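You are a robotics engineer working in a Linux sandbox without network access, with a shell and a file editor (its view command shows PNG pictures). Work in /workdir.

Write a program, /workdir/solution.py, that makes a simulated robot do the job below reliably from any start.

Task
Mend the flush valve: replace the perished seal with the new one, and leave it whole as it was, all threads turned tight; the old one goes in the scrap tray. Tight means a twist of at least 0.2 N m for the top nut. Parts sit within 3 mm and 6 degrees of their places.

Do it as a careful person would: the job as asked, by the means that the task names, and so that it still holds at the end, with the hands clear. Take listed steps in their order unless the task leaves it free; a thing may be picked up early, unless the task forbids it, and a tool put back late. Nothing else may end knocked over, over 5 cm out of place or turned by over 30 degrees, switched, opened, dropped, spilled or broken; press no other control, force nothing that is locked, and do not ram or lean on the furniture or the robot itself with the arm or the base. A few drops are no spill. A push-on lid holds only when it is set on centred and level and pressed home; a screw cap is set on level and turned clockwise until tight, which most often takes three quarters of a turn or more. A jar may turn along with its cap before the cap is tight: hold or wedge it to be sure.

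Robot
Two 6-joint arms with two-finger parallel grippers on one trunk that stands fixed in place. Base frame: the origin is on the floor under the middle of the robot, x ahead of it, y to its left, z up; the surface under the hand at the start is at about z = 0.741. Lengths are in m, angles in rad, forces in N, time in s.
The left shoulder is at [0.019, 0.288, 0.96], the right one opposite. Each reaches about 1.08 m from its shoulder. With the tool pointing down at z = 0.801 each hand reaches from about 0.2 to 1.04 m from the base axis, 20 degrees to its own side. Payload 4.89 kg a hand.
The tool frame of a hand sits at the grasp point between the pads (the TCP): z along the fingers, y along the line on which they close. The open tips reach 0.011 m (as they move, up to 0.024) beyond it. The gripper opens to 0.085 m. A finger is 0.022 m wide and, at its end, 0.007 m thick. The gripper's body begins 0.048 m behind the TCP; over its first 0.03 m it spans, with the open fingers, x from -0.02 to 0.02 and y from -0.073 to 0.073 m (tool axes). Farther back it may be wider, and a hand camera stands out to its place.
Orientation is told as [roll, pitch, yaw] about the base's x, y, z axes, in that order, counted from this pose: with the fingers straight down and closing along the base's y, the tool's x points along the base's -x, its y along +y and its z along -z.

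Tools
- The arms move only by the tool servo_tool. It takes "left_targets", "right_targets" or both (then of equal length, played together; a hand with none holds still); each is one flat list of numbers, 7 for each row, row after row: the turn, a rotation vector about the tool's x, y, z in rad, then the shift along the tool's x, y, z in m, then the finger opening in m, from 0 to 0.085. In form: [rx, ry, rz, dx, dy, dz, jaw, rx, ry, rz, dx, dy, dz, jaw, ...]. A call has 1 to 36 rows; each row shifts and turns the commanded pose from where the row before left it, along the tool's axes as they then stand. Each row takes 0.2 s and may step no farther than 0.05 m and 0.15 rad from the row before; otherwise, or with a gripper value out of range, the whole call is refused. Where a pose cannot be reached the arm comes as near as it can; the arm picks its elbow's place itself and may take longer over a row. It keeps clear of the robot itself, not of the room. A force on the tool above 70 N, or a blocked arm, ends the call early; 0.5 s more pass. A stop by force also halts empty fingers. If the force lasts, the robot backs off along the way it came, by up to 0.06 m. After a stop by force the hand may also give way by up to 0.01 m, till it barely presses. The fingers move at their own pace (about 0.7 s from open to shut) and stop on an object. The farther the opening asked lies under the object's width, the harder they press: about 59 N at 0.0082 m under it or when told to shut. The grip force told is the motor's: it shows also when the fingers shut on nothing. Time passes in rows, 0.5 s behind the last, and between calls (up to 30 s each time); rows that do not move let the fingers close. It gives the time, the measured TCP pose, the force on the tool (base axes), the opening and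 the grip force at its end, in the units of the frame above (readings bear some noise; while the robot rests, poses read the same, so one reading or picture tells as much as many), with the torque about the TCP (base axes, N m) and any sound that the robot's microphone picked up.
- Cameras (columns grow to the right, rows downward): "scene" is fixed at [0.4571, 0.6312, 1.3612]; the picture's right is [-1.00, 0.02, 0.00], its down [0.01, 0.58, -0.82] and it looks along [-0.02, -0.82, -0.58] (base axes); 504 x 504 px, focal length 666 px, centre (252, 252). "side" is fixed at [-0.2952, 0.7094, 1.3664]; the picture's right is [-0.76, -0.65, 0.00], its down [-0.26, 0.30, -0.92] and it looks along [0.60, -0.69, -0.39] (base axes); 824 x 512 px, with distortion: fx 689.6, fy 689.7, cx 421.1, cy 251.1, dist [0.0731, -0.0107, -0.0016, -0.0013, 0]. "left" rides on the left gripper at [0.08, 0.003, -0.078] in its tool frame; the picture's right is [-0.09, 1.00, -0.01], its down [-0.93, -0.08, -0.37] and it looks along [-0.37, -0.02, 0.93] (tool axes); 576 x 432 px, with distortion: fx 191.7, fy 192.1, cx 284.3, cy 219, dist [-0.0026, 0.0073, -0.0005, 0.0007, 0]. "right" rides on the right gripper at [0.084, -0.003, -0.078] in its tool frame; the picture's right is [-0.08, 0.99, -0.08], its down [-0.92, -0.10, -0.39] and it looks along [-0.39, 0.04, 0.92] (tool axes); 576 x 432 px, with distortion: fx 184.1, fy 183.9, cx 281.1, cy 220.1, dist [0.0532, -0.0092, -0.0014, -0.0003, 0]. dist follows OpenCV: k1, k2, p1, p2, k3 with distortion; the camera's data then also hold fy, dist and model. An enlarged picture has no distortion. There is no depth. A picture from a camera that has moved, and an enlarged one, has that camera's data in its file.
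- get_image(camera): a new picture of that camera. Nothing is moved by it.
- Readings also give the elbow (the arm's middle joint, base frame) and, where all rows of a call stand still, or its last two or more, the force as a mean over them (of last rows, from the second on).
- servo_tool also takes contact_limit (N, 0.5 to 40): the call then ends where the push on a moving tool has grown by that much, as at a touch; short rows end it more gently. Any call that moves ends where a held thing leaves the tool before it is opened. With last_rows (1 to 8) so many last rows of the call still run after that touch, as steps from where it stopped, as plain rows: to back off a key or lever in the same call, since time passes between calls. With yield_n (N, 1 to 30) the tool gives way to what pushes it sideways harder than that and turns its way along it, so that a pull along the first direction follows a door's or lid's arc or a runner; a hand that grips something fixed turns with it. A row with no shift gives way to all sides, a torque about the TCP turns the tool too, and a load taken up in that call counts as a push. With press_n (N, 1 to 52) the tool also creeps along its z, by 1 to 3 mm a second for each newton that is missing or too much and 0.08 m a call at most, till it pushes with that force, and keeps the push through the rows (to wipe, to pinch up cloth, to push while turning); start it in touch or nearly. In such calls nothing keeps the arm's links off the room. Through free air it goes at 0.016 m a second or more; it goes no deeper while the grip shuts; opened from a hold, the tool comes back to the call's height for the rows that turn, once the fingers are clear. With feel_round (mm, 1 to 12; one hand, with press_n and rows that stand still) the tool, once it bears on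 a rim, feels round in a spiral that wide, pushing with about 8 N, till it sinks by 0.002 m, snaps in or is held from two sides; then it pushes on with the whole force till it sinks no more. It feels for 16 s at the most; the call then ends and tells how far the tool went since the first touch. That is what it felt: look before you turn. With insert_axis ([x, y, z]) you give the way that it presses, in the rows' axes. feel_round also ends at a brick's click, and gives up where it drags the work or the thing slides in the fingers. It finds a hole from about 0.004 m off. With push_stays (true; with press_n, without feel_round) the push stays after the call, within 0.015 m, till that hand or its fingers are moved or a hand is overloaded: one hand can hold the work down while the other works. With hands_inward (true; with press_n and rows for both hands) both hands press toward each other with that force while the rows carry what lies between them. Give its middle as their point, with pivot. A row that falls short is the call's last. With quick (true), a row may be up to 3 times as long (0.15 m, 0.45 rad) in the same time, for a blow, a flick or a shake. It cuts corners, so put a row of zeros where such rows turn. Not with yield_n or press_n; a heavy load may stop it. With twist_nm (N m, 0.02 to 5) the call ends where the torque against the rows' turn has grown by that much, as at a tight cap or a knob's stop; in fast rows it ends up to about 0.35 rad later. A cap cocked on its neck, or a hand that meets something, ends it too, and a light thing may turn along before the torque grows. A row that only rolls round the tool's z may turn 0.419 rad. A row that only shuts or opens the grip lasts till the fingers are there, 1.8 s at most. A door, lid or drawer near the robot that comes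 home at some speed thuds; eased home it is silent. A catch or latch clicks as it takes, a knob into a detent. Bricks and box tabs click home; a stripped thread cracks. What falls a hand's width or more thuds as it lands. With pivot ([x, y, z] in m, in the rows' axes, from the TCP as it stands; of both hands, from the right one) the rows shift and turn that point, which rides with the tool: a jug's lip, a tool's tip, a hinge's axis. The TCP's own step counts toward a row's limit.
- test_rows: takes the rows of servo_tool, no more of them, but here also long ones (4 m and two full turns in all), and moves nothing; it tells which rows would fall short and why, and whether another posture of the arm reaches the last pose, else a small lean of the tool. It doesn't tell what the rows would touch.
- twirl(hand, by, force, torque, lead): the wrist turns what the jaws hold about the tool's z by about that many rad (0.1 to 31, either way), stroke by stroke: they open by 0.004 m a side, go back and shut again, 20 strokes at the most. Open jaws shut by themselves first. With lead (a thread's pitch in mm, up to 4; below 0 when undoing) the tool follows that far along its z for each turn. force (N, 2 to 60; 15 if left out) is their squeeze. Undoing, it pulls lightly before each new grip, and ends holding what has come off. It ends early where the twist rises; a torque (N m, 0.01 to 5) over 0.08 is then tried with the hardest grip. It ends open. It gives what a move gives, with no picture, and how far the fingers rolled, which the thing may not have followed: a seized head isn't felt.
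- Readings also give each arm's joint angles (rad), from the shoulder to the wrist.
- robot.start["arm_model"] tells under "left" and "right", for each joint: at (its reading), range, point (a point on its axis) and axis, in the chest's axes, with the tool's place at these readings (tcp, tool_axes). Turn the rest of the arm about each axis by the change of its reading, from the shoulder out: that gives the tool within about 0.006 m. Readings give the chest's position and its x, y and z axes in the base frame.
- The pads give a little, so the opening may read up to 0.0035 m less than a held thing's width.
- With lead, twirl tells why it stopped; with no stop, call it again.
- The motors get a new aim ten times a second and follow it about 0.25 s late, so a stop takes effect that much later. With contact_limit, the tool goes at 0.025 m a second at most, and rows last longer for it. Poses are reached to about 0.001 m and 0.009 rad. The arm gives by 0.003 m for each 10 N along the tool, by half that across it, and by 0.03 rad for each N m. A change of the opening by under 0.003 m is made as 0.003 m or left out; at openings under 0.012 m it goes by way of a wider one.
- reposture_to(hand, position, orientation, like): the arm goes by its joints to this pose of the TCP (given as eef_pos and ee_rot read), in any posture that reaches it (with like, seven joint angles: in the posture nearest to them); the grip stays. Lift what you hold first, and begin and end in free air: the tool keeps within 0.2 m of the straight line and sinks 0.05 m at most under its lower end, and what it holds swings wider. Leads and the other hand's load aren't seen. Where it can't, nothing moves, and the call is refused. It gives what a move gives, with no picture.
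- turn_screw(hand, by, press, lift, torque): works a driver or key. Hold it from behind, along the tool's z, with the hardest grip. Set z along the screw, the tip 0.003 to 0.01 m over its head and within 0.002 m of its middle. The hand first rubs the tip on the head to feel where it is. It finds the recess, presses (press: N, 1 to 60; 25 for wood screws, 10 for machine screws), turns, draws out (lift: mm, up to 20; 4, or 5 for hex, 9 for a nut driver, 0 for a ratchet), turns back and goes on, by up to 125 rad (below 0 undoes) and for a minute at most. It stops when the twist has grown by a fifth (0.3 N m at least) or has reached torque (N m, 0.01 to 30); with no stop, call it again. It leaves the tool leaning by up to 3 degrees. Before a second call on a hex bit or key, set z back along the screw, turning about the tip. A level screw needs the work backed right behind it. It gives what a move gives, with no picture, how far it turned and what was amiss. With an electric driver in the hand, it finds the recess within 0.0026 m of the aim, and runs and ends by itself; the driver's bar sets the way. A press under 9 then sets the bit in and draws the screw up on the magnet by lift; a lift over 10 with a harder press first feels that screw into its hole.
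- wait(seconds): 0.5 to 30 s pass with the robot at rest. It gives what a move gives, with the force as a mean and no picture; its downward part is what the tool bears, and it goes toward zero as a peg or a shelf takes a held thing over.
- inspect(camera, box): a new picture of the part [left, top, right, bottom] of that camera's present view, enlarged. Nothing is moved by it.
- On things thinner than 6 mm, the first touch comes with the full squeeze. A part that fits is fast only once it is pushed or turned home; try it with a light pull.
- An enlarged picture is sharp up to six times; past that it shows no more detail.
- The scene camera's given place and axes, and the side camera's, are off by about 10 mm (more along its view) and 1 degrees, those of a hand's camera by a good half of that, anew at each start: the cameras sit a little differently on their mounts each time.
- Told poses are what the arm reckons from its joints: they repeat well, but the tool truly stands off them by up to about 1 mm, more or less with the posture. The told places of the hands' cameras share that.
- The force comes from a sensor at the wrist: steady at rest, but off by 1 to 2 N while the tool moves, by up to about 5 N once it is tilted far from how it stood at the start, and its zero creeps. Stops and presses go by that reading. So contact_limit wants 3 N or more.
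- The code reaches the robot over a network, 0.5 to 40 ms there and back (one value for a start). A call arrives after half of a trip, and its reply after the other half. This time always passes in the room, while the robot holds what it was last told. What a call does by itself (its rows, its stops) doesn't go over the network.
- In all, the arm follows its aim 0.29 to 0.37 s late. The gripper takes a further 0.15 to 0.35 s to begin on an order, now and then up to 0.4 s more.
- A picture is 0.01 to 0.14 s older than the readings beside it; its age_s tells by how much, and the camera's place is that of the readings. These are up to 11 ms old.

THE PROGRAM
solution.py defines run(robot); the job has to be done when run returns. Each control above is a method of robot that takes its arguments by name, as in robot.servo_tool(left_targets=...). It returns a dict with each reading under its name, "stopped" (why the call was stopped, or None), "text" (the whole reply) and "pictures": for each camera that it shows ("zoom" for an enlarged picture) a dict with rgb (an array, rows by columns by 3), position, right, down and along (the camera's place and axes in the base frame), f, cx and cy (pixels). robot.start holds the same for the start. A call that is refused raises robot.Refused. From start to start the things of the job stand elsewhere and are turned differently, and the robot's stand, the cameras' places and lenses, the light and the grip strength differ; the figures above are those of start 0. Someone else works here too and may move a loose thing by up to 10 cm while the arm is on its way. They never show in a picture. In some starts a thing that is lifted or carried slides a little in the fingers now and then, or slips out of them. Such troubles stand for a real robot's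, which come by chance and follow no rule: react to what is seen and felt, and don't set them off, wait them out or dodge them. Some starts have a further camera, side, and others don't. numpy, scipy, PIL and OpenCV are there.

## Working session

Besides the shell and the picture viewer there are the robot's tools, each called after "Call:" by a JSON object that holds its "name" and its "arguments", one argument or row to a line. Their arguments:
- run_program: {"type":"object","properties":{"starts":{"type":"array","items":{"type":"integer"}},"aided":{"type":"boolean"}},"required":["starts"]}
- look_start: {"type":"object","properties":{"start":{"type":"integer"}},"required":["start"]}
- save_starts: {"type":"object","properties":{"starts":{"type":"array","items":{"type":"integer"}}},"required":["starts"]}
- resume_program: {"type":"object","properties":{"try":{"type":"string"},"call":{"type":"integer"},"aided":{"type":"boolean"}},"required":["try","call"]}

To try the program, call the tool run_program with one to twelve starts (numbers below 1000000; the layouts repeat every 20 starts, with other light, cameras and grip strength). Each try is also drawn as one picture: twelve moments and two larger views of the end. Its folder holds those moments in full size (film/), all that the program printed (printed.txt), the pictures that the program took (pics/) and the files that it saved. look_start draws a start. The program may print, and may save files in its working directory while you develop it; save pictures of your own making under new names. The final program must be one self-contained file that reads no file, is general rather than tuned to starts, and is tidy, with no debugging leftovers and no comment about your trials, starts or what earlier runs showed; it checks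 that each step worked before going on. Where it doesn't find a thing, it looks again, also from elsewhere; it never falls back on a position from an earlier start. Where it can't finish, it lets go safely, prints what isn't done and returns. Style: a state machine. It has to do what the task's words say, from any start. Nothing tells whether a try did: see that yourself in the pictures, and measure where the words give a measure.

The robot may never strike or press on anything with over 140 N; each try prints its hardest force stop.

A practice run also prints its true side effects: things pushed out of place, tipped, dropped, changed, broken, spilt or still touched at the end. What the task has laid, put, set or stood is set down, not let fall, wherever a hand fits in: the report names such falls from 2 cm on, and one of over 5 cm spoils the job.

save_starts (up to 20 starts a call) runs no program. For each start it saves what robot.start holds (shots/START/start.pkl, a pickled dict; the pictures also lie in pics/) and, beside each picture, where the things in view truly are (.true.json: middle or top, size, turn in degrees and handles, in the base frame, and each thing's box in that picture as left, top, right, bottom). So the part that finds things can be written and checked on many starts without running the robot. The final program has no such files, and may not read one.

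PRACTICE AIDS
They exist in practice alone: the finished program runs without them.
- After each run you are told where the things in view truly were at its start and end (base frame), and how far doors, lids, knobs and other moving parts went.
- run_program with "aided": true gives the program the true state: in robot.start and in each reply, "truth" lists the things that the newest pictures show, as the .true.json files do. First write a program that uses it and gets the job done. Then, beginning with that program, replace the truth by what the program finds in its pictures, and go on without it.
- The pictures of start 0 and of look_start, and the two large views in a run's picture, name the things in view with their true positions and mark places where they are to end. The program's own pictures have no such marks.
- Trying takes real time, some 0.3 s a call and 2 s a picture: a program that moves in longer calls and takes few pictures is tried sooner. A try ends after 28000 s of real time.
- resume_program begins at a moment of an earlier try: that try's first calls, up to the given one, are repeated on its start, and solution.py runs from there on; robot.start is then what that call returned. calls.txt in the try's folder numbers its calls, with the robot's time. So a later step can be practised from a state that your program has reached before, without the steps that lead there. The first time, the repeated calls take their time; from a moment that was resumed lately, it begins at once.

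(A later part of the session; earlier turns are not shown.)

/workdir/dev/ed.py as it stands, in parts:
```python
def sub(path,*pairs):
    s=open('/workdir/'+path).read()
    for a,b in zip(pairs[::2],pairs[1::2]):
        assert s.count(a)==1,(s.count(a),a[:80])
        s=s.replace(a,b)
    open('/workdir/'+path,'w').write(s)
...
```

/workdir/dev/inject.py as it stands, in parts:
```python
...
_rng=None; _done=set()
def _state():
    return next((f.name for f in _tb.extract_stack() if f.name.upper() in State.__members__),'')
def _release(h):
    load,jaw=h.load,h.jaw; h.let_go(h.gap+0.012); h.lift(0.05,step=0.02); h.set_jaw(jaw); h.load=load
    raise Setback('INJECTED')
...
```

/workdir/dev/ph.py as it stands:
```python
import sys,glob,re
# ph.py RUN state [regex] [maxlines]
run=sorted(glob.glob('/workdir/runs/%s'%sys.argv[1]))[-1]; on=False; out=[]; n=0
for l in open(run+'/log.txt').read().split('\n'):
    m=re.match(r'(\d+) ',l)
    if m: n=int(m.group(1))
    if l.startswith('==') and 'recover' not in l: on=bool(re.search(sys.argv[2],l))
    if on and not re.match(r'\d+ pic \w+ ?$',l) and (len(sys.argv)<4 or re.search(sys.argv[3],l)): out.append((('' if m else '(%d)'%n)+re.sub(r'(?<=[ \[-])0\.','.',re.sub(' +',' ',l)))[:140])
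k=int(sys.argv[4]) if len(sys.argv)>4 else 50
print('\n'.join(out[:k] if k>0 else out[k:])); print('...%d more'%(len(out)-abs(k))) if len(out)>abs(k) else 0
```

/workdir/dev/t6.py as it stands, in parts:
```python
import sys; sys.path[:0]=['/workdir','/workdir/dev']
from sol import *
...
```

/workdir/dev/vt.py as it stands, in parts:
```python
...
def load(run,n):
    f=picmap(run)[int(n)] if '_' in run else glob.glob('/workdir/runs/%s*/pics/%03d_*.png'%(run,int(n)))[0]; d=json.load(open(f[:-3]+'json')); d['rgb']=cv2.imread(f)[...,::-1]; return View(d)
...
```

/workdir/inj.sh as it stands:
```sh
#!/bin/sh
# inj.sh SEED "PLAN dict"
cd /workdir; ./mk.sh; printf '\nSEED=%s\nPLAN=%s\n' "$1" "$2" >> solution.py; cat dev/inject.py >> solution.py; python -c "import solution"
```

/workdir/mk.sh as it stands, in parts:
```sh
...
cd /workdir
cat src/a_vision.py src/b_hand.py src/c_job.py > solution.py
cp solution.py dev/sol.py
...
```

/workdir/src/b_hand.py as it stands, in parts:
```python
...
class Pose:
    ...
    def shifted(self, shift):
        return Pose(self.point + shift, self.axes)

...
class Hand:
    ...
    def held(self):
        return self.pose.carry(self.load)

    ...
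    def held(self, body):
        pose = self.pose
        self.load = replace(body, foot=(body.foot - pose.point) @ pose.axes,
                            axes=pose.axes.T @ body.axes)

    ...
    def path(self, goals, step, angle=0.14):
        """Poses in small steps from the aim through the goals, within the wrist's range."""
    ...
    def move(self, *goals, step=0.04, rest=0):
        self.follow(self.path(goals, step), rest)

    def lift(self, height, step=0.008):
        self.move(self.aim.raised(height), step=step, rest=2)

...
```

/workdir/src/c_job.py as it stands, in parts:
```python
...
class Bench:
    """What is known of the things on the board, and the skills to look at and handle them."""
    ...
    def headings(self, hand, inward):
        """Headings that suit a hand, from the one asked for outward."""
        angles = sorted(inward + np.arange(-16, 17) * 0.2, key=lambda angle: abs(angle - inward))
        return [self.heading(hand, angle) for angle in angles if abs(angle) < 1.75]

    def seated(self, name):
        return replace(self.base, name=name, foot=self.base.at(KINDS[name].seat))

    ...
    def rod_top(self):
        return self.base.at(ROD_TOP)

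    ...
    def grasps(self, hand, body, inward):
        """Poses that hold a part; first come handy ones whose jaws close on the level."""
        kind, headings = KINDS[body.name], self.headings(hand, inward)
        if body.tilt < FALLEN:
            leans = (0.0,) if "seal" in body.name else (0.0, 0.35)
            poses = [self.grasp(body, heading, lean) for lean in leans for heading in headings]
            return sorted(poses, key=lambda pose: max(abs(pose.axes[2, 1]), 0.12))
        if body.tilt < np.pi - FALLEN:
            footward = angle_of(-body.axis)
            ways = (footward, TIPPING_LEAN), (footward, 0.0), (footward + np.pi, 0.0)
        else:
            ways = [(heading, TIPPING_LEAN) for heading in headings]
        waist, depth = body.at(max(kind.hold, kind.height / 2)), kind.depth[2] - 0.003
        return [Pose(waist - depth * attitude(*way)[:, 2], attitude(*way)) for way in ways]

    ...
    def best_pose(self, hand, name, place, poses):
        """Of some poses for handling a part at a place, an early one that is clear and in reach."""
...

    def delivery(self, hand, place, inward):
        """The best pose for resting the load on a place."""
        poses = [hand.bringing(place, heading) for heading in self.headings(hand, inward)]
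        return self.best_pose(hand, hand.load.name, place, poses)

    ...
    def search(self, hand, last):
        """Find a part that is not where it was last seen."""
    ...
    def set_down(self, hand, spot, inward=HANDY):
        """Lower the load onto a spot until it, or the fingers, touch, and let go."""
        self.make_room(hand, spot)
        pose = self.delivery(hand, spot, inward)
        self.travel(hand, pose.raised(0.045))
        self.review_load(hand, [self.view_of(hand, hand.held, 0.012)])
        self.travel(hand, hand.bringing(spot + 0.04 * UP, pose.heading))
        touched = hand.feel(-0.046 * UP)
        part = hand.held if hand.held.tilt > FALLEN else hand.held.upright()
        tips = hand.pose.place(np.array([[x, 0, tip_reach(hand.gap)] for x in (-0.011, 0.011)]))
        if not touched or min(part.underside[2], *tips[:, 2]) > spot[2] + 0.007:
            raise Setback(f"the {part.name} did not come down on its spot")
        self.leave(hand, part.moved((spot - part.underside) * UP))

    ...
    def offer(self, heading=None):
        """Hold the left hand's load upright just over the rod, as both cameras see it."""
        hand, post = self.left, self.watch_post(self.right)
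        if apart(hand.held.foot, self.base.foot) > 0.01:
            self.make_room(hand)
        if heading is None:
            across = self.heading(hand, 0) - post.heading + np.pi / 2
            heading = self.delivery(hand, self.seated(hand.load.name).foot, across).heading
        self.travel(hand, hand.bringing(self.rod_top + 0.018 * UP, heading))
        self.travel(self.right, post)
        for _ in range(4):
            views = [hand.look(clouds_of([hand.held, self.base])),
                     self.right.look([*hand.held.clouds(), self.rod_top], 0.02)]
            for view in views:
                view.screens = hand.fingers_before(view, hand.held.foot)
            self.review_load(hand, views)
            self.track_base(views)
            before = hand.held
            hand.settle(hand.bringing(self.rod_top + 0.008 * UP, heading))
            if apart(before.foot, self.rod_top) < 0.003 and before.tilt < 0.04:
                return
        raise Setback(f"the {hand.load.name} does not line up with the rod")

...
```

Call:
{"name": "run_program", "arguments": {
  "starts": [40,41,42,43,44,45,46,47,48,49,50,51],
  "aided": true
}}

```text
start 40: the program ran to its end; ended at 540 s after 385 calls; force stops 0; side effects: none; picture: runs/021_start40/film.png
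truly, at the start (base frame, m): new seal middle [0.483, 0.136, 0.767], turned -55.0 degrees; valve housing middle [0.443, -0.064, 0.812], turned -89.0 degrees; top nut middle [0.443, -0.064, 0.873], turned 70.0 degrees; perished seal middle [0.443, -0.064, 0.776], turned -89.0 degrees; scrap top [0.452, -0.252, 0.757], turned -71.0 degrees; valve leaflet middle [0.777, -0.138, 0.874], turned -72.0 degrees; fire extinguisher middle [0.631, -0.616, 0.908], turned -179.0 degrees; flush valve base middle [0.443, -0.064, 0.813], turned -89.0 degrees; scrap tray middle [0.452, -0.252, 0.766], turned -71.0 degrees; valve board middle [0.405, -0.065, 0.753], turned -89.0 degrees; yellow t-shirt middle [0.621, 0.372, 0.769], its own corners (two of the hem, then the upper outer ends) [[0.557, 0.389, 0.743], [0.587, 0.302, 0.743], [0.618, 0.275, 0.742], [0.576, 0.454, 0.742]], the middle of its top edge [0.72, 0.352, 0.743], 20% lying open
truly, at the end (base frame, m): new seal middle [0.443, -0.064, 0.776], turned -53.0 degrees; lift tube middle [0.443, -0.065, 0.811], turned -89.0 degrees; valve housing middle [0.443, -0.064, 0.812], turned -89.0 degrees; top nut middle [0.443, -0.064, 0.872], turned -97.0 degrees; perished seal middle [0.453, -0.248, 0.76], turned -59.0 degrees; scrap top [0.452, -0.252, 0.757], turned -71.0 degrees; scrap tray middle [0.452, -0.252, 0.766], turned -71.0 degrees; yellow t-shirt middle [0.621, 0.372, 0.769], its own corners (two of the hem, then the upper outer ends) [[0.557, 0.389, 0.743], [0.587, 0.302, 0.743], [0.618, 0.275, 0.742], [0.576, 0.454, 0.742]], the middle of its top edge [0.72, 0.352, 0.743], 20% lying open; flush valve base middle [0.443, -0.064, 0.813], turned -91.0 degrees; valve board middle [0.406, -0.065, 0.753], turned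 -89.0 degrees; fire extinguisher middle [0.631, -0.616, 0.908], turned -179.0 degrees
The valve is mended and the old seal is in the scrap tray.

start 41: the program ran to its end; ended at 628 s after 427 calls; force stops 0; side effects: none; picture: runs/021_start41/film.png
truly, at the start (base frame, m): new seal middle [0.866, 0.204, 0.769], turned -85.0 degrees; lift tube middle [0.824, -0.005, 0.815], turned -89.0 degrees; valve float middle [0.824, -0.005, 0.8], turned -89.0 degrees; valve housing middle [0.824, -0.005, 0.816], turned -89.0 degrees; top nut middle [0.824, -0.005, 0.878], turned -89.0 degrees; perished seal middle [0.824, -0.005, 0.779], turned -89.0 degrees; scrap top [0.865, -0.2, 0.758], turned 33.0 degrees
truly, at the end (base frame, m): new seal middle [0.825, -0.005, 0.779], turned -109.0 degrees; lift tube middle [0.825, -0.005, 0.815], turned -93.0 degrees; valve float middle [0.826, -0.005, 0.8], turned -92.0 degrees; valve housing middle [0.825, -0.005, 0.816], turned -89.0 degrees; top nut middle [0.825, -0.005, 0.878], turned 104.0 degrees; perished seal middle [0.867, -0.205, 0.761], turned -122.0 degrees; scrap top [0.867, -0.202, 0.758], turned 33.0 degrees; scrap tray middle [0.867, -0.202, 0.766], turned 33.0 degrees; yellow t-shirt middle [0.995, 0.433, 0.77], its own corners (two of the hem, then the upper outer ends) [[0.932, 0.45, 0.744], [0.962, 0.363, 0.744], [0.993, 0.337, 0.743], [0.949, 0.514, 0.743]], the middle of its top edge [1.095, 0.415, 0.744], 20% lying open; flush valve base middle [0.825, -0.005, 0.817], turned -90.0 degrees; valve board middle [0.786, -0.006, 0.754], turned -89.0 degrees; fire extinguisher middle [1.018, -0.558, 0.907], turned -179.0 degrees
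The valve is mended and the old seal is in the scrap tray.

start 42: the program ran to its end; ended at 596 s after 407 calls; force stops 0; side effects: none; picture: runs/021_start42/film.png
truly, at the start (base frame, m): new seal middle [0.561, 0.224, 0.765], turned -101.0 degrees; lift tube middle [0.53, 0.014, 0.812], turned -87.0 degrees; valve float middle [0.53, 0.014, 0.797], turned -87.0 degrees; valve housing middle [0.53, 0.014, 0.813], turned -87.0 degrees; top nut middle [0.53, 0.014, 0.877], turned -4.0 degrees; perished seal middle [0.53, 0.014, 0.775], turned -87.0 degrees; scrap top [0.568, -0.19, 0.754], turned 175.0 degrees; valve leaflet middle [0.77, 0.024, 0.87], turned -92.0 degrees; yellow t-shirt middle [0.689, 0.457, 0.765], its own corners (two of the hem, then the upper outer ends) [[0.626, 0.472, 0.739], [0.658, 0.386, 0.739], [0.69, 0.36, 0.738], [0.641, 0.537, 0.738]], the middle of its top edge [0.79, 0.441, 0.739], 20% lying open; scrap tray middle [0.568, -0.19, 0.762], turned 175.0 degrees; flush valve base middle [0.53, 0.014, 0.814], turned -87.0 degrees
truly, at the end (base frame, m): new seal middle [0.53, 0.014, 0.775], turned -103.0 degrees; lift tube middle [0.53, 0.014, 0.812], turned -88.0 degrees; valve float middle [0.531, 0.013, 0.797], turned -87.0 degrees; valve housing middle [0.531, 0.014, 0.813], turned -89.0 degrees; top nut middle [0.531, 0.014, 0.877], turned -89.0 degrees; perished seal middle [0.569, -0.191, 0.757], turned -120.0 degrees; scrap top [0.569, -0.191, 0.754], turned 175.0 degrees; scrap tray middle [0.569, -0.191, 0.762], turned 175.0 degrees; yellow t-shirt middle [0.689, 0.457, 0.765], its own corners (two of the hem, then the upper outer ends) [[0.626, 0.472, 0.739], [0.658, 0.386,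 0.739], [0.69, 0.36, 0.738], [0.641, 0.537, 0.738]], the middle of its top edge [0.79, 0.441, 0.739], 20% lying open; flush valve base middle [0.531, 0.014, 0.814], turned -88.0 degrees; valve board middle [0.491, 0.012, 0.75], turned -87.0 degrees; fire extinguisher middle [0.736, -0.53, 0.905], turned -177.0 degrees
The valve is mended and the old seal is in the scrap tray.

start 43: the program ran to its end; ended at 628 s after 438 calls; force stops 0; side effects: none; picture: runs/021_start43/film.png
truly, at the start (base frame, m): new seal middle [0.567, 0.261, 0.772], turned -93.0 degrees; lift tube middle [0.511, 0.058, 0.818], turned -93.0 degrees; valve float middle [0.511, 0.058, 0.804], turned -93.0 degrees; valve housing middle [0.511, 0.058, 0.819], turned -93.0 degrees; top nut middle [0.511, 0.058, 0.884], turned 138.0 degrees; perished seal middle [0.511, 0.058, 0.782], turned -93.0 degrees; scrap top [0.524, -0.154, 0.761], turned 88.0 degrees; scrap tray middle [0.524, -0.154, 0.769], turned 88.0 degrees; flush valve base middle [0.511, 0.058, 0.82], turned -93.0 degrees; valve leaflet middle [0.749, 0.045, 0.876], turned -90.0 degrees; valve board middle [0.471, 0.06, 0.756], turned -93.0 degrees; yellow t-shirt middle [0.712, 0.483, 0.772], its own corners (two of the hem, then the upper outer ends) [[0.65, 0.504, 0.745], [0.675, 0.415, 0.745], [0.704, 0.386, 0.745], [0.672, 0.567, 0.745]], the middle of its top edge [0.811, 0.457, 0.746], 20% lying open; fire extinguisher middle [0.663, -0.503, 0.912], turned 177.0 degrees
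truly, at the end (base frame, m): new seal middle [0.511, 0.058, 0.782], turned -117.0 degrees; lift tube middle [0.511, 0.058, 0.818], turned -89.0 degrees; valve float middle [0.511, 0.057, 0.804], turned -89.0 degrees; valve housing middle [0.51, 0.058, 0.819], turned -94.0 degrees; top nut middle [0.511, 0.058, 0.883], turned 76.0 degrees; perished seal middle [0.525, -0.154, 0.764], turned -127.0 degrees; scrap top [0.524, -0.154, 0.761], turned 88.0 degrees; scrap tray middle [0.524, -0.154, 0.769], turned 88.0 degrees; yellow t-shirt middle [0.712, 0.483, 0.772], its own corners (two of the hem, then the upper outer ends) [[0.65, 0.504, 0.745], [0.675, 0.415, 0.745], [0.704, 0.386, 0.745], [0.672, 0.567, 0.745]], the middle of its top edge [0.811, 0.457, 0.746], 20% lying open; flush valve base middle [0.511, 0.058, 0.82], turned -94.0 degrees; valve board middle [0.471, 0.06, 0.756], turned -93.0 degrees; fire extinguisher middle [0.663, -0.503, 0.912], turned 177.0 degrees
The valve is mended and the old seal is in the scrap tray.

start 44: the program ran to its end; ended at 561 s after 411 calls; force stops 0; side effects: none; picture: runs/021_start44/film.png
truly, at the start (base frame, m): new seal middle [0.509, 0.206, 0.758], turned -109.0 degrees; lift tube middle [0.494, -0.009, 0.805], turned -81.0 degrees; valve float middle [0.494, -0.009, 0.79], turned -81.0 degrees; valve housing middle [0.494, -0.009, 0.806], turned -81.0 degrees; top nut middle [0.494, -0.009, 0.872], turned 143.0 degrees; perished seal middle [0.494, -0.009, 0.768], turned -81.0 degrees; scrap top [0.54, -0.206, 0.747], turned -145.0 degrees; fire extinguisher middle [0.763, -0.527, 0.897], turned -171.0 degrees; scrap tray middle [0.54, -0.206, 0.756], turned -145.0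 degrees; yellow t-shirt middle [0.6, 0.449, 0.758], its own corners (two of the hem, then the upper outer ends) [[0.535, 0.456, 0.732], [0.578, 0.375, 0.732], [0.612, 0.353, 0.731], [0.544, 0.523, 0.731]], the middle of its top edge [0.702, 0.445, 0.732], 20% lying open
truly, at the end (base frame, m): new seal middle [0.494, -0.009, 0.768], turned -108.0 degrees; lift tube middle [0.495, -0.009, 0.805], turned -81.0 degrees; valve float middle [0.495, -0.008, 0.79], turned -78.0 degrees; valve housing middle [0.494, -0.009, 0.806], turned -82.0 degrees; top nut middle [0.494, -0.009, 0.87], turned 15.0 degrees; perished seal middle [0.542, -0.205, 0.75], turned -100.0 degrees; scrap top [0.54, -0.206, 0.747], turned -145.0 degrees; scrap tray middle [0.54, -0.206, 0.756], turned -145.0 degrees; yellow t-shirt middle [0.6, 0.449, 0.758], its own corners (two of the hem, then the upper outer ends) [[0.535, 0.456, 0.732], [0.578, 0.375, 0.732], [0.612, 0.353, 0.731], [0.544, 0.523, 0.731]], the middle of its top edge [0.702, 0.445, 0.732], 20% lying open; flush valve base middle [0.494, -0.009, 0.807], turned -82.0 degrees; valve board middle [0.455, -0.016, 0.743], turned -81.0 degrees; fire extinguisher middle [0.763, -0.527, 0.897], turned -171.0 degrees
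The valve is mended and the old seal is in the scrap tray.

start 45: the program ran to its end; ended at 693 s after 513 calls; force stops 0; side effects: none; picture: runs/021_start45/film.png
truly, at the start (base frame, m): new seal middle [0.537, 0.101, 0.758], turned -72.0 degrees; lift tube middle [0.466, -0.089, 0.802], turned -97.0 degrees; valve float middle [0.466, -0.089, 0.788], turned -97.0 degrees; valve housing middle [0.466, -0.089, 0.803], turned -97.0 degrees; top nut middle [0.466, -0.089, 0.862], turned -97.0 degrees; perished seal middle [0.466, -0.089, 0.767], turned -97.0 degrees; scrap top [0.454, -0.3, 0.748], turned 163.0 degrees; valve leaflet middle [0.728, -0.032, 0.865], turned -99.0 degrees; fire extinguisher middle [0.577, -0.665, 0.897], turned 173.0 degrees; flush valve base middle [0.466, -0.089, 0.804], turned -97.0 degrees; valve board middle [0.43, -0.084, 0.744], turned -97.0 degrees; scrap tray middle [0.454, -0.3, 0.757], turned 163.0 degrees; yellow t-shirt middle [0.702, 0.319, 0.76], its own corners (two of the hem, then the upper outer ends) [[0.642, 0.345, 0.734], [0.659, 0.254, 0.734], [0.686, 0.224, 0.733], [0.669, 0.406, 0.733]], the middle of its top edge [0.798, 0.286, 0.734], 20% lying open
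truly, at the end (base frame, m): new seal middle [0.467, -0.09, 0.767], turned 5.0 degrees; lift tube middle [0.467, -0.09, 0.802], turned -100.0 degrees; valve float middle [0.467, -0.09, 0.788], turned -100.0 degrees; valve housing middle [0.467, -0.089, 0.803], turned -99.0 degrees; top nut middle [0.467, -0.089, 0.862], turned 144.0 degrees; perished seal middle [0.456, -0.301, 0.751], turned -119.0 degrees; scrap top [0.455, -0.301, 0.748], turned 163.0 degrees; scrap tray middle [0.455, -0.301, 0.757], turned 163.0 degrees; yellow t-shirt middle [0.702, 0.319, 0.76], its own corners (two of the hem, then the upper outer ends) [[0.642, 0.345, 0.734], [0.659, 0.254, 0.734], [0.686, 0.224, 0.733], [0.669, 0.406, 0.733]], the middle of its top edge [0.798, 0.286, 0.734], 20% lying open; flush valve base middle [0.467, -0.089, 0.804], turned -98.0 degrees; valve board middle [0.43, -0.085, 0.744], turned -97.0 degrees; fire extinguisher middle [0.577, -0.665, 0.897], turned 173.0 degrees
Setback while trying to pull off the old seal: the right hand was stopped: stopped in row 4 (right hand): the held thing left the tool; the commanded pose is now the measured one
Setback while trying to push the new seal home: the new seal does not slide along the rod
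The valve is mended and the old seal is in the scrap tray.

start 46: the program ran to its end; ended at 618 s after 421 calls; force stops 0; side effects: none; picture: runs/021_start46/film.png
truly, at the start (base frame, m): new seal middle [0.656, 0.143, 0.773], turned -99.0 degrees; valve housing middle [0.567, -0.042, 0.818], turned -104.0 degrees; top nut middle [0.567, -0.042, 0.88], turned 67.0 degrees; perished seal middle [0.567, -0.042, 0.782], turned -104.0 degrees; scrap top [0.544, -0.238, 0.763], turned 14.0 degrees; scrap tray middle [0.544, -0.238, 0.771], turned 14.0 degrees; fire extinguisher middle [0.607, -0.624, 0.914], turned 166.0 degrees; flush valve base middle [0.567, -0.042, 0.819], turned -104.0 degrees; valve board middle [0.531, -0.033, 0.758], turned -104.0 degrees; valve leaflet middle [0.82, -0.028, 0.879], turned -105.0 degrees
truly, at the end (base frame, m): new seal middle [0.568, -0.042, 0.782], turned -100.0 degrees; lift tube middle [0.568, -0.042, 0.817], turned -104.0 degrees; valve housing middle [0.568, -0.042, 0.818], turned -106.0 degrees; top nut middle [0.568, -0.042, 0.879], turned -97.0 degrees; perished seal middle [0.543, -0.24, 0.766], turned -136.0 degrees; scrap top [0.544, -0.238, 0.763], turned 14.0 degrees; scrap tray middle [0.544, -0.238, 0.771], turned 14.0 degrees; yellow t-shirt middle [0.851, 0.334, 0.774], its own corners (two of the hem, then the upper outer ends) [[0.794, 0.367, 0.748], [0.8, 0.275, 0.748], [0.823, 0.241, 0.748], [0.828, 0.424, 0.748]], the middle of its top edge [0.942, 0.289, 0.748], 20% lying open; flush valve base middle [0.568, -0.042, 0.819], turned -105.0 degrees; valve board middle [0.531, -0.033, 0.758], turned -104.0 degrees; fire extinguisher middle [0.607, -0.624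, 0.914], turned 166.0 degrees
The valve is mended and the old seal is in the scrap tray.

start 47: the program ran to its end; ended at 625 s after 415 calls; force stops 0; side effects: none; picture: runs/021_start47/film.png
truly, at the start (base frame, m): new seal middle [0.699, 0.208, 0.761], turned 83.0 degrees; lift tube middle [0.632, 0.003, 0.807], turned -97.0 degrees; valve float middle [0.632, 0.003, 0.792], turned -97.0 degrees; valve housing middle [0.632, 0.003, 0.808], turned -97.0 degrees; top nut middle [0.632, 0.003, 0.872], turned -97.0 degrees; perished seal middle [0.632, 0.003, 0.77], turned -97.0 degrees; scrap top [0.641, -0.213, 0.75], turned -64.0 degrees; scrap tray middle [0.641, -0.213, 0.759], turned -64.0 degrees; fire extinguisher middle [0.744, -0.566, 0.901], turned 173.0 degrees
truly, at the end (base frame, m): new seal middle [0.632, 0.004, 0.77], turned 82.0 degrees; lift tube middle [0.632, 0.003, 0.807], turned -99.0 degrees; valve float middle [0.632, 0.003, 0.792], turned -102.0 degrees; valve housing middle [0.632, 0.004, 0.808], turned -96.0 degrees; top nut middle [0.632, 0.003, 0.872], turned 5.0 degrees; perished seal middle [0.645, -0.216, 0.753], turned -139.0 degrees; scrap top [0.642, -0.214, 0.75], turned -64.0 degrees; scrap tray middle [0.642, -0.214, 0.759], turned -64.0 degrees; flush valve base middle [0.632, 0.003, 0.809], turned -98.0 degrees; yellow t-shirt middle [0.863, 0.413, 0.761], its own corners (two of the hem, then the upper outer ends) [[0.802, 0.438, 0.734], [0.82, 0.348, 0.734], [0.847, 0.318, 0.734], [0.829, 0.5, 0.734]], the middle of its top edge [0.959, 0.38, 0.734], 20% lying open; valve board middle [0.593, 0.008, 0.745], turned -97.0 degrees; fire extinguisher middle [0.744, -0.566,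 0.901], turned 173.0 degrees
The valve is mended and the old seal is in the scrap tray.

start 48: the program ran to its end; ended at 604 s after 420 calls; force stops 0; side effects: none; picture: runs/021_start48/film.png
truly, at the start (base frame, m): new seal middle [0.477, 0.111, 0.771], turned -99.0 degrees; lift tube middle [0.425, -0.084, 0.814], turned -92.0 degrees; valve float middle [0.425, -0.084, 0.8], turned -92.0 degrees; valve housing middle [0.425, -0.084, 0.815], turned -92.0 degrees; top nut middle [0.425, -0.084, 0.874], turned -92.0 degrees; perished seal middle [0.425, -0.084, 0.78], turned -92.0 degrees; scrap top [0.455, -0.283, 0.761], turned 2.0 degrees; valve leaflet middle [0.738, -0.217, 0.877], turned -102.0 degrees; flush valve base middle [0.425, -0.084, 0.816], turned -92.0 degrees; scrap tray middle [0.455, -0.283, 0.769], turned 2.0 degrees; valve board middle [0.388, -0.083, 0.756], turned -92.0 degrees; yellow t-shirt middle [0.625, 0.342, 0.772], its own corners (two of the hem, then the upper outer ends) [[0.563, 0.363, 0.746], [0.588, 0.274, 0.746], [0.618, 0.246, 0.746], [0.585, 0.426, 0.746]], the middle of its top edge [0.724, 0.318, 0.746], 20% lying open; fire extinguisher middle [0.586, -0.646, 0.911], turned 178.0 degrees
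truly, at the end (base frame, m): new seal middle [0.426, -0.084, 0.78], turned -103.0 degrees; lift tube middle [0.425, -0.084, 0.814], turned -93.0 degrees; valve float middle [0.426, -0.083, 0.8], turned -94.0 degrees; valve housing middle [0.425, -0.085, 0.815], turned -91.0 degrees; top nut middle [0.425, -0.084, 0.874], turned 78.0 degrees; perished seal middle [0.455, -0.282, 0.764], turned -91.0 degrees; scrap top [0.456, -0.283, 0.761], turned 2.0 degrees; scrap tray middle [0.456, -0.283, 0.769], turned 2.0 degrees; fire extinguisher middle [0.586, -0.646, 0.911], turned 178.0 degrees; valve leaflet middle [0.738, -0.217, 0.877], turned -102.0 degrees; yellow t-shirt middle [0.625, 0.342, 0.772], its own corners (two of the hem, then the upper outer ends) [[0.563, 0.363, 0.746], [0.588, 0.274, 0.746], [0.618, 0.246, 0.746], [0.585, 0.426, 0.746]], the middle of its top edge [0.724, 0.318, 0.746], 20% lying open; flush valve base middle [0.425, -0.084, 0.816], turned -93.0 degrees; valve board middle [0.388, -0.083, 0.756], turned -92.0 degrees
The valve is mended and the old seal is in the scrap tray.

start 49: the program ran to its end; ended at 653 s after 434 calls; force stops 0; side effects: none; picture: runs/021_start49/film.png
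truly, at the start (base frame, m): new seal middle [0.6, 0.073, 0.771], turned 82.0 degrees; lift tube middle [0.522, -0.121, 0.818], turned -99.0 degrees; valve float middle [0.522, -0.121, 0.803], turned -99.0 degrees; valve housing middle [0.522, -0.121, 0.819], turned -99.0 degrees; top nut middle [0.522, -0.121, 0.882], turned -99.0 degrees; perished seal middle [0.522, -0.121, 0.781], turned -99.0 degrees; scrap top [0.509, -0.349, 0.76], turned 1.0 degrees; flush valve base middle [0.522, -0.121, 0.82], turned -99.0 degrees; valve leaflet middle [0.758, -0.263, 0.876], turned -105.0 degrees; valve board middle [0.483, -0.114, 0.756], turned -99.0 degrees; scrap tray middle [0.509, -0.349, 0.769], turned 1.0 degrees; fire extinguisher middle [0.607, -0.699, 0.909], turned 171.0 degrees; yellow t-shirt middle [0.771, 0.277, 0.771], its own corners (two of the hem, then the upper outer ends) [[0.712, 0.306, 0.745], [0.726, 0.215, 0.745], [0.751, 0.183, 0.744], [0.741, 0.366, 0.744]], the middle of its top edge [0.866, 0.24, 0.745], 20% lying open
truly, at the end (base frame, m): new seal middle [0.522, -0.121, 0.781], turned 81.0 degrees; lift tube middle [0.522, -0.122, 0.818], turned -101.0 degrees; valve float middle [0.522, -0.122, 0.803], turned -101.0 degrees; valve housing middle [0.522, -0.122, 0.819], turned -101.0 degrees; top nut middle [0.522, -0.121, 0.882], turned 24.0 degrees; perished seal middle [0.509, -0.348, 0.763], turned -129.0 degrees; scrap top [0.509, -0.349, 0.76], turned 1.0 degrees; scrap tray middle [0.509, -0.349, 0.769], turned 1.0 degrees; flush valve base middle [0.522, -0.121, 0.82], turned -101.0 degrees; yellow t-shirt middle [0.771, 0.277, 0.771], its own corners (two of the hem, then the upper outer ends) [[0.712, 0.306, 0.745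], [0.726, 0.215, 0.745], [0.751, 0.183, 0.744], [0.741, 0.366, 0.744]], the middle of its top edge [0.866, 0.24, 0.745], 20% lying open; valve board middle [0.483, -0.114, 0.756], turned -99.0 degrees; fire extinguisher middle [0.607, -0.699, 0.909], turned 171.0 degrees; valve leaflet middle [0.758, -0.263, 0.876], turned -105.0 degrees
The valve is mended and the old seal is in the scrap tray.

start 50: the program ran to its end; ended at 549 s after 398 calls; force stops 0; side effects: none; picture: runs/021_start50/film.png
truly, at the start (base frame, m): new seal middle [0.687, 0.181, 0.761], turned -55.0 degrees; lift tube middle [0.749, -0.007, 0.805], turned -60.0 degrees; valve float middle [0.749, -0.007, 0.791], turned -60.0 degrees; valve housing middle [0.749, -0.007, 0.806], turned -60.0 degrees; top nut middle [0.749, -0.007, 0.868], turned 71.0 degrees; perished seal middle [0.749, -0.007, 0.77], turned -60.0 degrees; scrap top [0.863, -0.171, 0.751], turned 124.0 degrees; valve board middle [0.717, -0.026, 0.746], turned -60.0 degrees; flush valve base middle [0.749, -0.007, 0.807], turned -60.0 degrees; scrap tray middle [0.863, -0.171, 0.76], turned 124.0 degrees
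truly, at the end (base frame, m): new seal middle [0.749, -0.007, 0.77], turned -78.0 degrees; lift tube middle [0.749, -0.007, 0.805], turned -57.0 degrees; valve float middle [0.749, -0.006, 0.791], turned -56.0 degrees; valve housing middle [0.749, -0.007, 0.806], turned -61.0 degrees; top nut middle [0.749, -0.007, 0.866], turned -4.0 degrees; perished seal middle [0.864, -0.172, 0.754], turned -73.0 degrees; scrap top [0.864, -0.171, 0.751], turned 124.0 degrees; scrap tray middle [0.864, -0.171, 0.76], turned 124.0 degrees; yellow t-shirt middle [0.687, 0.46, 0.763], its own corners (two of the hem, then the upper outer ends) [[0.624, 0.444, 0.736], [0.693, 0.383, 0.736], [0.732, 0.375, 0.736], [0.608, 0.509, 0.736]], the middle of its top edge [0.784, 0.493, 0.736], 20% lying open; flush valve base middle [0.749, -0.007, 0.807], turned -61.0 degrees; valve board middle [0.717, -0.026, 0.746], turned -60.0 degrees; fire extinguisher middle [1.187, -0.395, 0.9], turned -150.0 degrees
The valve is mended and the old seal is in the scrap tray.

start 51: the program ran to its end; ended at 642 s after 423 calls; force stops 0; side effects: none; picture: runs/021_start51/film.png
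truly, at the start (base frame, m): new seal middle [0.549, 0.123, 0.771], turned -90.0 degrees; lift tube middle [0.481, -0.076, 0.818], turned -96.0 degrees; valve float middle [0.481, -0.076, 0.803], turned -96.0 degrees; valve housing middle [0.481, -0.076, 0.818], turned -96.0 degrees; top nut middle [0.481, -0.076, 0.883], turned 172.0 degrees; perished seal middle [0.481, -0.076, 0.781], turned -96.0 degrees; scrap top [0.479, -0.291, 0.761], turned 103.0 degrees; fire extinguisher middle [0.599, -0.646, 0.912], turned 174.0 degrees; yellow t-shirt middle [0.709, 0.335, 0.772], its own corners (two of the hem, then the upper outer ends) [[0.648, 0.36, 0.746], [0.667, 0.27, 0.746], [0.694, 0.24, 0.745], [0.674, 0.422, 0.745]], the middle of its top edge [0.806, 0.303, 0.746], 20% lying open; scrap tray middle [0.479, -0.291, 0.769], turned 103.0 degrees; valve leaflet middle [0.795, -0.136, 0.877], turned -94.0 degrees; flush valve base middle [0.481, -0.076, 0.82], turned -96.0 degrees
truly, at the end (base frame, m): new seal middle [0.481, -0.077, 0.781], turned -89.0 degrees; lift tube middle [0.48, -0.077, 0.818], turned -98.0 degrees; valve float middle [0.481, -0.077, 0.803], turned -97.0 degrees; valve housing middle [0.481, -0.077, 0.818], turned -94.0 degrees; top nut middle [0.481, -0.077, 0.881], turned 8.0 degrees; perished seal middle [0.479, -0.291, 0.764], turned -108.0 degrees; scrap top [0.479, -0.291, 0.761], turned 103.0 degrees; scrap tray middle [0.479, -0.291, 0.769], turned 103.0 degrees; yellow t-shirt middle [0.709, 0.335, 0.772], its own corners (two of the hem, then the upper outer ends) [[0.648, 0.36, 0.746], [0.667, 0.27, 0.746], [0.694, 0.24, 0.745], [0.674, 0.422, 0.745]], the middle of its top edge [0.806, 0.303, 0.746], 20% lying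 open; flush valve base middle [0.481, -0.077, 0.82], turned -97.0 degrees; valve board middle [0.442, -0.072, 0.756], turned -96.0 degrees; fire extinguisher middle [0.599, -0.646, 0.912], turned 174.0 degrees
The valve is mended and the old seal is in the scrap tray.
```

```bash
cd /workdir; cp -r src old/src_021; cat > dev/ev.py <<'EOF'
import glob,re,sys,numpy as np
# one line per run: peak force (state), final twist, retries, aligns, sounds
for run in sorted(glob.glob('/workdir/runs/%s*'%sys.argv[1])):
    st='';lo=0; M=[]; F={}; al=0; snd=[]; sl=0; srch=0
    for l in open(run+'/log.txt'):
        if l.startswith('=='): st=l.split()[1]
        if 'lower_over_rod/lift' in l: lo+=1
        if 'align_housing/roll' in l: al+=1
        if 'lookouts' in l and st not in('survey_board','scrap_seal'): srch+=1
        if st=='tighten_nut' and 'shut/' in l: sl=float(re.search(r' M(\S+)',l).group(1))
        if st=='tighten_nut' and 'turn_nut' in l: M.append(float(re.search(r' M(\S+)',l).group(1)))
        m=re.search(r' F\[(.*?)\]',l)
        if m: F[st]=max(F.get(st,0),np.linalg.norm(np.array(m.group(1).split(),float)))
        m=re.search(r'heard: (\w+)',l)
        if m: snd.append(st+':'+m.group(1))
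    print(run[18:],'lo',lo,'al',al,'srch',srch,'M',M and M[-1],'slack',sl,' '.join('%s %.0f'%(k,v) for k,v in sorted(F.items(),key=lambda x:-x[1])[:5] if v>14),snd[:4])
EOF
python dev/ev.py 021; python dev/ph.py 021_start45 'start_seal|seat_seal' 'SETB|==|slide|shut|feel|press|review' 30
```

```text
start40 lo 1 al 0 srch 0 M 0.35 slack -0.02 pull_seal 19 []
start41 lo 0 al 0 srch 1 M 0.39 slack 0.02 start_seal 40 seat_seal 40 pull_seal 40 []
start42 lo 0 al 0 srch 0 M 0.39 slack 0.02 pull_seal 27 start_seal 17 seat_seal 17 []
start43 lo 0 al 1 srch 1 M 0.39 slack 0.02 pull_seal 31 start_seal 19 seat_seal 19 []
start44 lo 2 al 1 srch 1 M 0.44 slack 0.0 pull_seal 22 []
start45 lo 0 al 0 srch 6 M 0.43 slack 0.01 pull_seal 48 seat_seal 42 start_seal 42 recover 41 []
start46 lo 0 al 0 srch 0 M 0.39 slack 0.01 pull_seal 24 []
start47 lo 0 al 0 srch 0 M 0.38 slack 0.0 pull_seal 24 []
start48 lo 0 al 0 srch 0 M 0.36 slack -0.01 pull_seal 24 []
start49 lo 0 al 0 srch 0 M 0.38 slack 0.02 pull_seal 24 []
start50 lo 0 al 0 srch 1 M 0.37 slack -0.01 pull_seal 22 []
start51 lo 0 al 0 srch 0 M 0.41 slack 0.0 pull_seal 25 start_seal 15 seat_seal 15 []
(313)== start_seal t401 real 674
321 l approach/feel t411 [534.3 104.6 771.0] F[.9 .8 -1.1] M-.06 g72.0 
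324 l shut/set_jaw t414 [531.9 104.4 771.2] F[-2.5 -1.9 -.4] M-.08 g52.1 {ew seal [536 99 758] y-72 t0}
(329) match review_load new seal sup 1.00 d[2.0 -1.4 .0] tilt .6 ERR[.5 .2 .9] ttilt 1
(332) match review_load new seal sup .99 d[-.1 -.4 .2] tilt .2 ERR[.3 -.6 .8] ttilt 0
333 l start_seal/feel t424 [461.4 -91.8 877.9] F[.9 .7 1.3] M0.02 g52.1 TOUCH {ew seal [467 -88 865] y5 t0}
334 l slide_seal/lift t425 [461.3 -91.9 877.8] F[-.8 5.2 18.2] M0.03 g52.1 
335 l slide_seal/lift t427 [461.7 -92.6 876.9] F[-2.0 8.4 32.4] M0.04 g52.1 
336 l slide_seal/lift t428 [461.6 -93.7 872.7] F[-1.6 6.7 41.2] M0.08 g52.1 {ew seal [468 -90 860] y6 t1}
337 l slide_seal/lift t430 [461.8 -94.1 864.6] F[-.7 5.4 40.9] M0.07 g52.1 {ew seal [468 -91 852] y5 t1}
338 l slide_seal/lift t431 [461.6 -94.2 859.4] F[-1.6 6.8 41.0] M0.06 g52.1 {ew seal [468 -91 847] y6 t1}
339 l slide_seal/lift t432 [461.6 -94.2 856.2] F[-1.5 6.4 41.2] M0.09 g52.1 {ew seal [468 -91 844] y6 t1}
340 l slide_seal/lift t434 [461.7 -94.3 854.1] F[-1.5 6.7 41.2] M0.05 g52.1 {ew seal [468 -91 841] y6 t1}
(340)== seat_seal t434 real 720
341 l slide_seal/lift t435 [461.7 -94.4 845.7] F[-1.7 7.0 41.2] M0.05 g52.1 {ew seal [468 -91 833] y6 t1}
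342 l slide_seal/lift t438 [461.9 -94.5 794.0] F[-1.8 7.1 41.0] M0.05 g52.1 SHORT {ew seal [468 -91 781] y6 t1}
343 l slide_seal/lift t439 [461.9 -94.5 793.9] F[-1.6 7.2 40.8] M0.05 g52.1 SHORT
344 l slide_seal/lift t440 [461.9 -94.5 793.9] F[-1.8 7.1 40.9] M0.06 g52.1 SHORT
345 l slide_seal/lift t440 [461.9 -94.5 793.9] F[-1.8 6.9 41.1] M0.05 g52.1 SHORT
346 l slide_seal/lift t441 [461.9 -94.5 793.9] F[-1.8 6.9 40.7] M0.06 g52.1 SHORT
347 l slide_seal/lift t442 [461.9 -94.5 793.9] F[-2.0 6.9 40.8] M0.06 g52.1 SHORT
348 l slide_seal/lift t443 [461.9 -94.5 793.8] F[-1.7 6.8 40.6] M0.06 g52.1 SHORT
349 l slide_seal/lift t444 [461.9 -94.5 793.8] F[-1.7 6.9 40.7] M0.05 g52.1 SHORT
350 l slide_seal/lift t445 [461.9 -94.5 793.8] F[-1.5 6.8 40.2] M0.07 g52.1 SHORT
351 l slide_seal/lift t446 [461.9 -94.5 793.8] F[-1.5 6.8 40.3] M0.06 g52.1 SHORT
352 l slide_seal/lift t447 [461.9 -94.5 793.8] F[-1.7 6.9 40.3] M0.04 g52.1 SHORT
353 l slide_seal/lift t447 [461.9 -94.5 793.7] F[-1.5 6.8 40.4] M0.06 g52.1 SHORT
354 l slide_seal/lift t448 [461.9 -94.5 793.7] F[-1.6 6.8 40.4] M0.05 g52.1 SHORT
(354)!! SETBACK Setback('the new seal does not slide along the rod')
(354)== recover t448 real 754
...8 more
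```

```bash
cd /workdir; grep -E "^34[23] " runs/021_start45/calls.txt | cut -c1-300; python dev/ph.py 021_start45 'seat_seal' '^35[5-9]|^36[0-5]' 11 | cut -c1-120; grep -c SHORT runs/02[01]*/log.txt | grep -v ":0"; grep -h SHORT runs/021*/log.txt | grep -v slide_seal | cut -c1-120 | head; grep -B8 -A3 "lower_over_rod/lift" runs/021_start44/log.txt | grep -v " pic " | cut -c1-200 | head -20
```

```text
342 437.7 s servo_tool
343 438.6 s servo_tool
355 r attempt/recover t451 [397.3 -222.6 936.2] F[-1.4 -.8 -.2] M-.04 g64.5 
356 l attempt/recover t452 [461.9 -94.6 793.6] F[-1.6 6.7 40.1] M0.06 g52.1 
357 l press/lift t454 [462.1 -94.5 793.8] F[.9 1.0 8.6] M0.02 g52.1 
358 l press/lift t455 [462.1 -93.1 793.6] F[.5 -.0 2.6] M0.03 g52.1 
359 r let_go/set_jaw t456 [397.9 -223.0 935.9] F[-1.1 -.4 .1] M-.04 g64.5 
361 r recover/stand_by t458 [331.3 -372.8 1014.6] F[-.3 -.1 -.2] M-.01 g64.5 
362 l slide_seal/lift t460 [462.0 -93.3 793.5] F[-1.4 5.8 21.1] M0.07 g52.1 
363 l slide_seal/lift t461 [461.9 -93.6 793.3] F[-2.3 7.7 38.8] M0.05 g52.1 
364 l slide_seal/lift t462 [461.9 -93.8 786.5] F[-2.9 8.4 41.0] M0.06 g52.1 {ew seal [468 -90 774] y6 t2}
365 l slide_seal/lift t464 [461.9 -94.3 783.5] F[-2.9 8.7 41.0] M0.09 g52.1 {ew seal [468 -91 771] y6 t2}
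runs/021_start45/log.txt:13
   match track_base rod end sup 0.88 d[0.2 0.2 0.0] tilt 0.0 ERR[0.6 -0.2 1.4] ttilt 0
282 l offer/settle t359 [495.7 -11.4 960.4] F[-1.0 -0.1 -0.5] M0.03 g73.6   {housing [495 -10 935] y-80 t1}
283 l offer/settle t360 [496.1 -11.3 959.3] F[-1.4 -0.3 -0.2] M0.04 g73.6   {housing [495 -10 933] y-80 t1}
284 l lower_over_rod/feel t365 [496.0 -11.6 845.3] F[-0.9 0.1 -1.4] M0.03 g73.6 TOUCH  {housing [495 -10 819] y-80 t1}
   match review_load housing sup 0.75 d[0.8 0.0 -0.4] tilt 0.2 ERR[0.7 -0.8 1.0] ttilt 1
   match review_load housing sup 0.74 d[0.8 -0.0 -0.4] tilt 0.2 ERR[0.7 -0.8 1.0] ttilt 1
287 l lower_over_rod/lift t366 [495.3 -11.8 849.5] F[-0.6 0.1 -1.0] M0.01 g73.6   {housing [494 -10 823] y-80 t1}
288 l lower_over_rod/settle t368 [497.7 -11.9 849.4] F[-1.8 -0.2 -0.7] M0.04 g73.6   {housing [496 -10 823] y-80 t1}
289 l lower_over_rod/settle t368 [497.7 -11.9 849.4] F[-1.4 -0.1 -0.9] M0.03 g73.6  
290 l lower_over_rod/feel t370 [498.1 -11.2 847.6] F[-1.9 0.3 -1.0] M0.03 g73.6 TOUCH  {housing [497 -10 821] y-80 t1}
291 l lower_over_rod/lift t371 [497.7 -11.2 850.3] F[-1.8 -0.5 -1.4] M0.07 g73.6   {housing [497 -10 824] y-80 t1}
292 l lower_over_rod/settle t372 [497.2 -10.2 851.1] F[-1.4 -1.2 -1.6] M0.05 g73.6  
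293 l lower_over_rod/settle t373 [496.5 -9.9 849.8] F[-1.1 -1.0 -1.1] M0.03 g73.6   {housing [495 -8 824] y-80 t1}
294 l lower_over_rod/feel t374 [496.3 -10.5 832.2] F[-0.9 -1.0 -0.1] M0.05 g73.6 TOUCH  {housing [495 -9 806] y-80 t0}
```

```bash
cd /workdir; cat > /tmp/e5.py <<'EOF'
import sys; sys.path.insert(0,'/workdir/dev')
from ed import *
A,B,C='src/a_vision.py','src/b_hand.py','src/c_job.py'
sub(C,'''            heading = self.delivery(hand, self.seated(hand.load.name).foot, across).heading
''','''            seat = self.seated(hand.load.name).foot
            heading = self.delivery(hand, seat, self.headings(hand, across)[:9]).heading
''','''    def delivery(self, hand, place, inward):''','''    def delivery(self, hand, place, headings):''',
'for heading in self.headings(hand, inward)]\n        return self.best_pose(hand, hand.load.name','for heading in headings]\n        return self.best_pose(hand, hand.load.name',
'pose = self.delivery(hand, spot, inward)','pose = self.delivery(hand, spot, self.headings(hand, inward))')
EOF
python /tmp/e5.py; cat >> dev/inject.py <<'EOF'
_lift0=Bench.lift_off
def _lift(s,h):
    k=_state()+'^'
    if PLAN.get(k) and k not in _done:
        _done.add(k); h.lift((s.rod_top[2]+0.018-h.held.foot[2])*_rng.uniform(0.4,1),step=0.012); _release(h)
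    return _lift0(s,h)
Bench.lift_off=_lift
_offer0=Bench.offer
def _offer(s,*a):
    k=_state()+'@'
    if PLAN.get(k) and k not in _done:
        _done.add(k); _offer0(s,*a); s.left.move(s.left.aim.shifted(np.r_[_rng.normal(0,0.003,2),0.01]),rest=2); _release(s.left)
    return _offer0(s,*a)
Bench.offer=_offer
EOF
./inj.sh 6 "{'park_housing^':1,'park_tube^':1,'start_seal@':1,'fit_tube@':1,'fit_housing@':1,'start_nut@':1}"; python dev/ph.py 021_start43 'tighten' 'turn_nut|let_go|leave' -4
```

```text
423 l turn_nut/roll t614 [509.9 58.4 901.6] F[-.6 .0 -.1] M0.35 g28.7 {top nut [511 58 883] y78 t0}
424 l turn_nut/roll t615 [509.9 58.5 901.6] F[-.5 -.2 .2] M0.39 g28.7 
425 l let_go/set_jaw t616 [509.9 58.4 901.6] F[-.4 -.3 .0] M0.02 g41.3 
426 l leave/lift t618 [509.9 57.9 951.6] F[-.9 .2 .0] M0.00 g41.3 
...20 more
```

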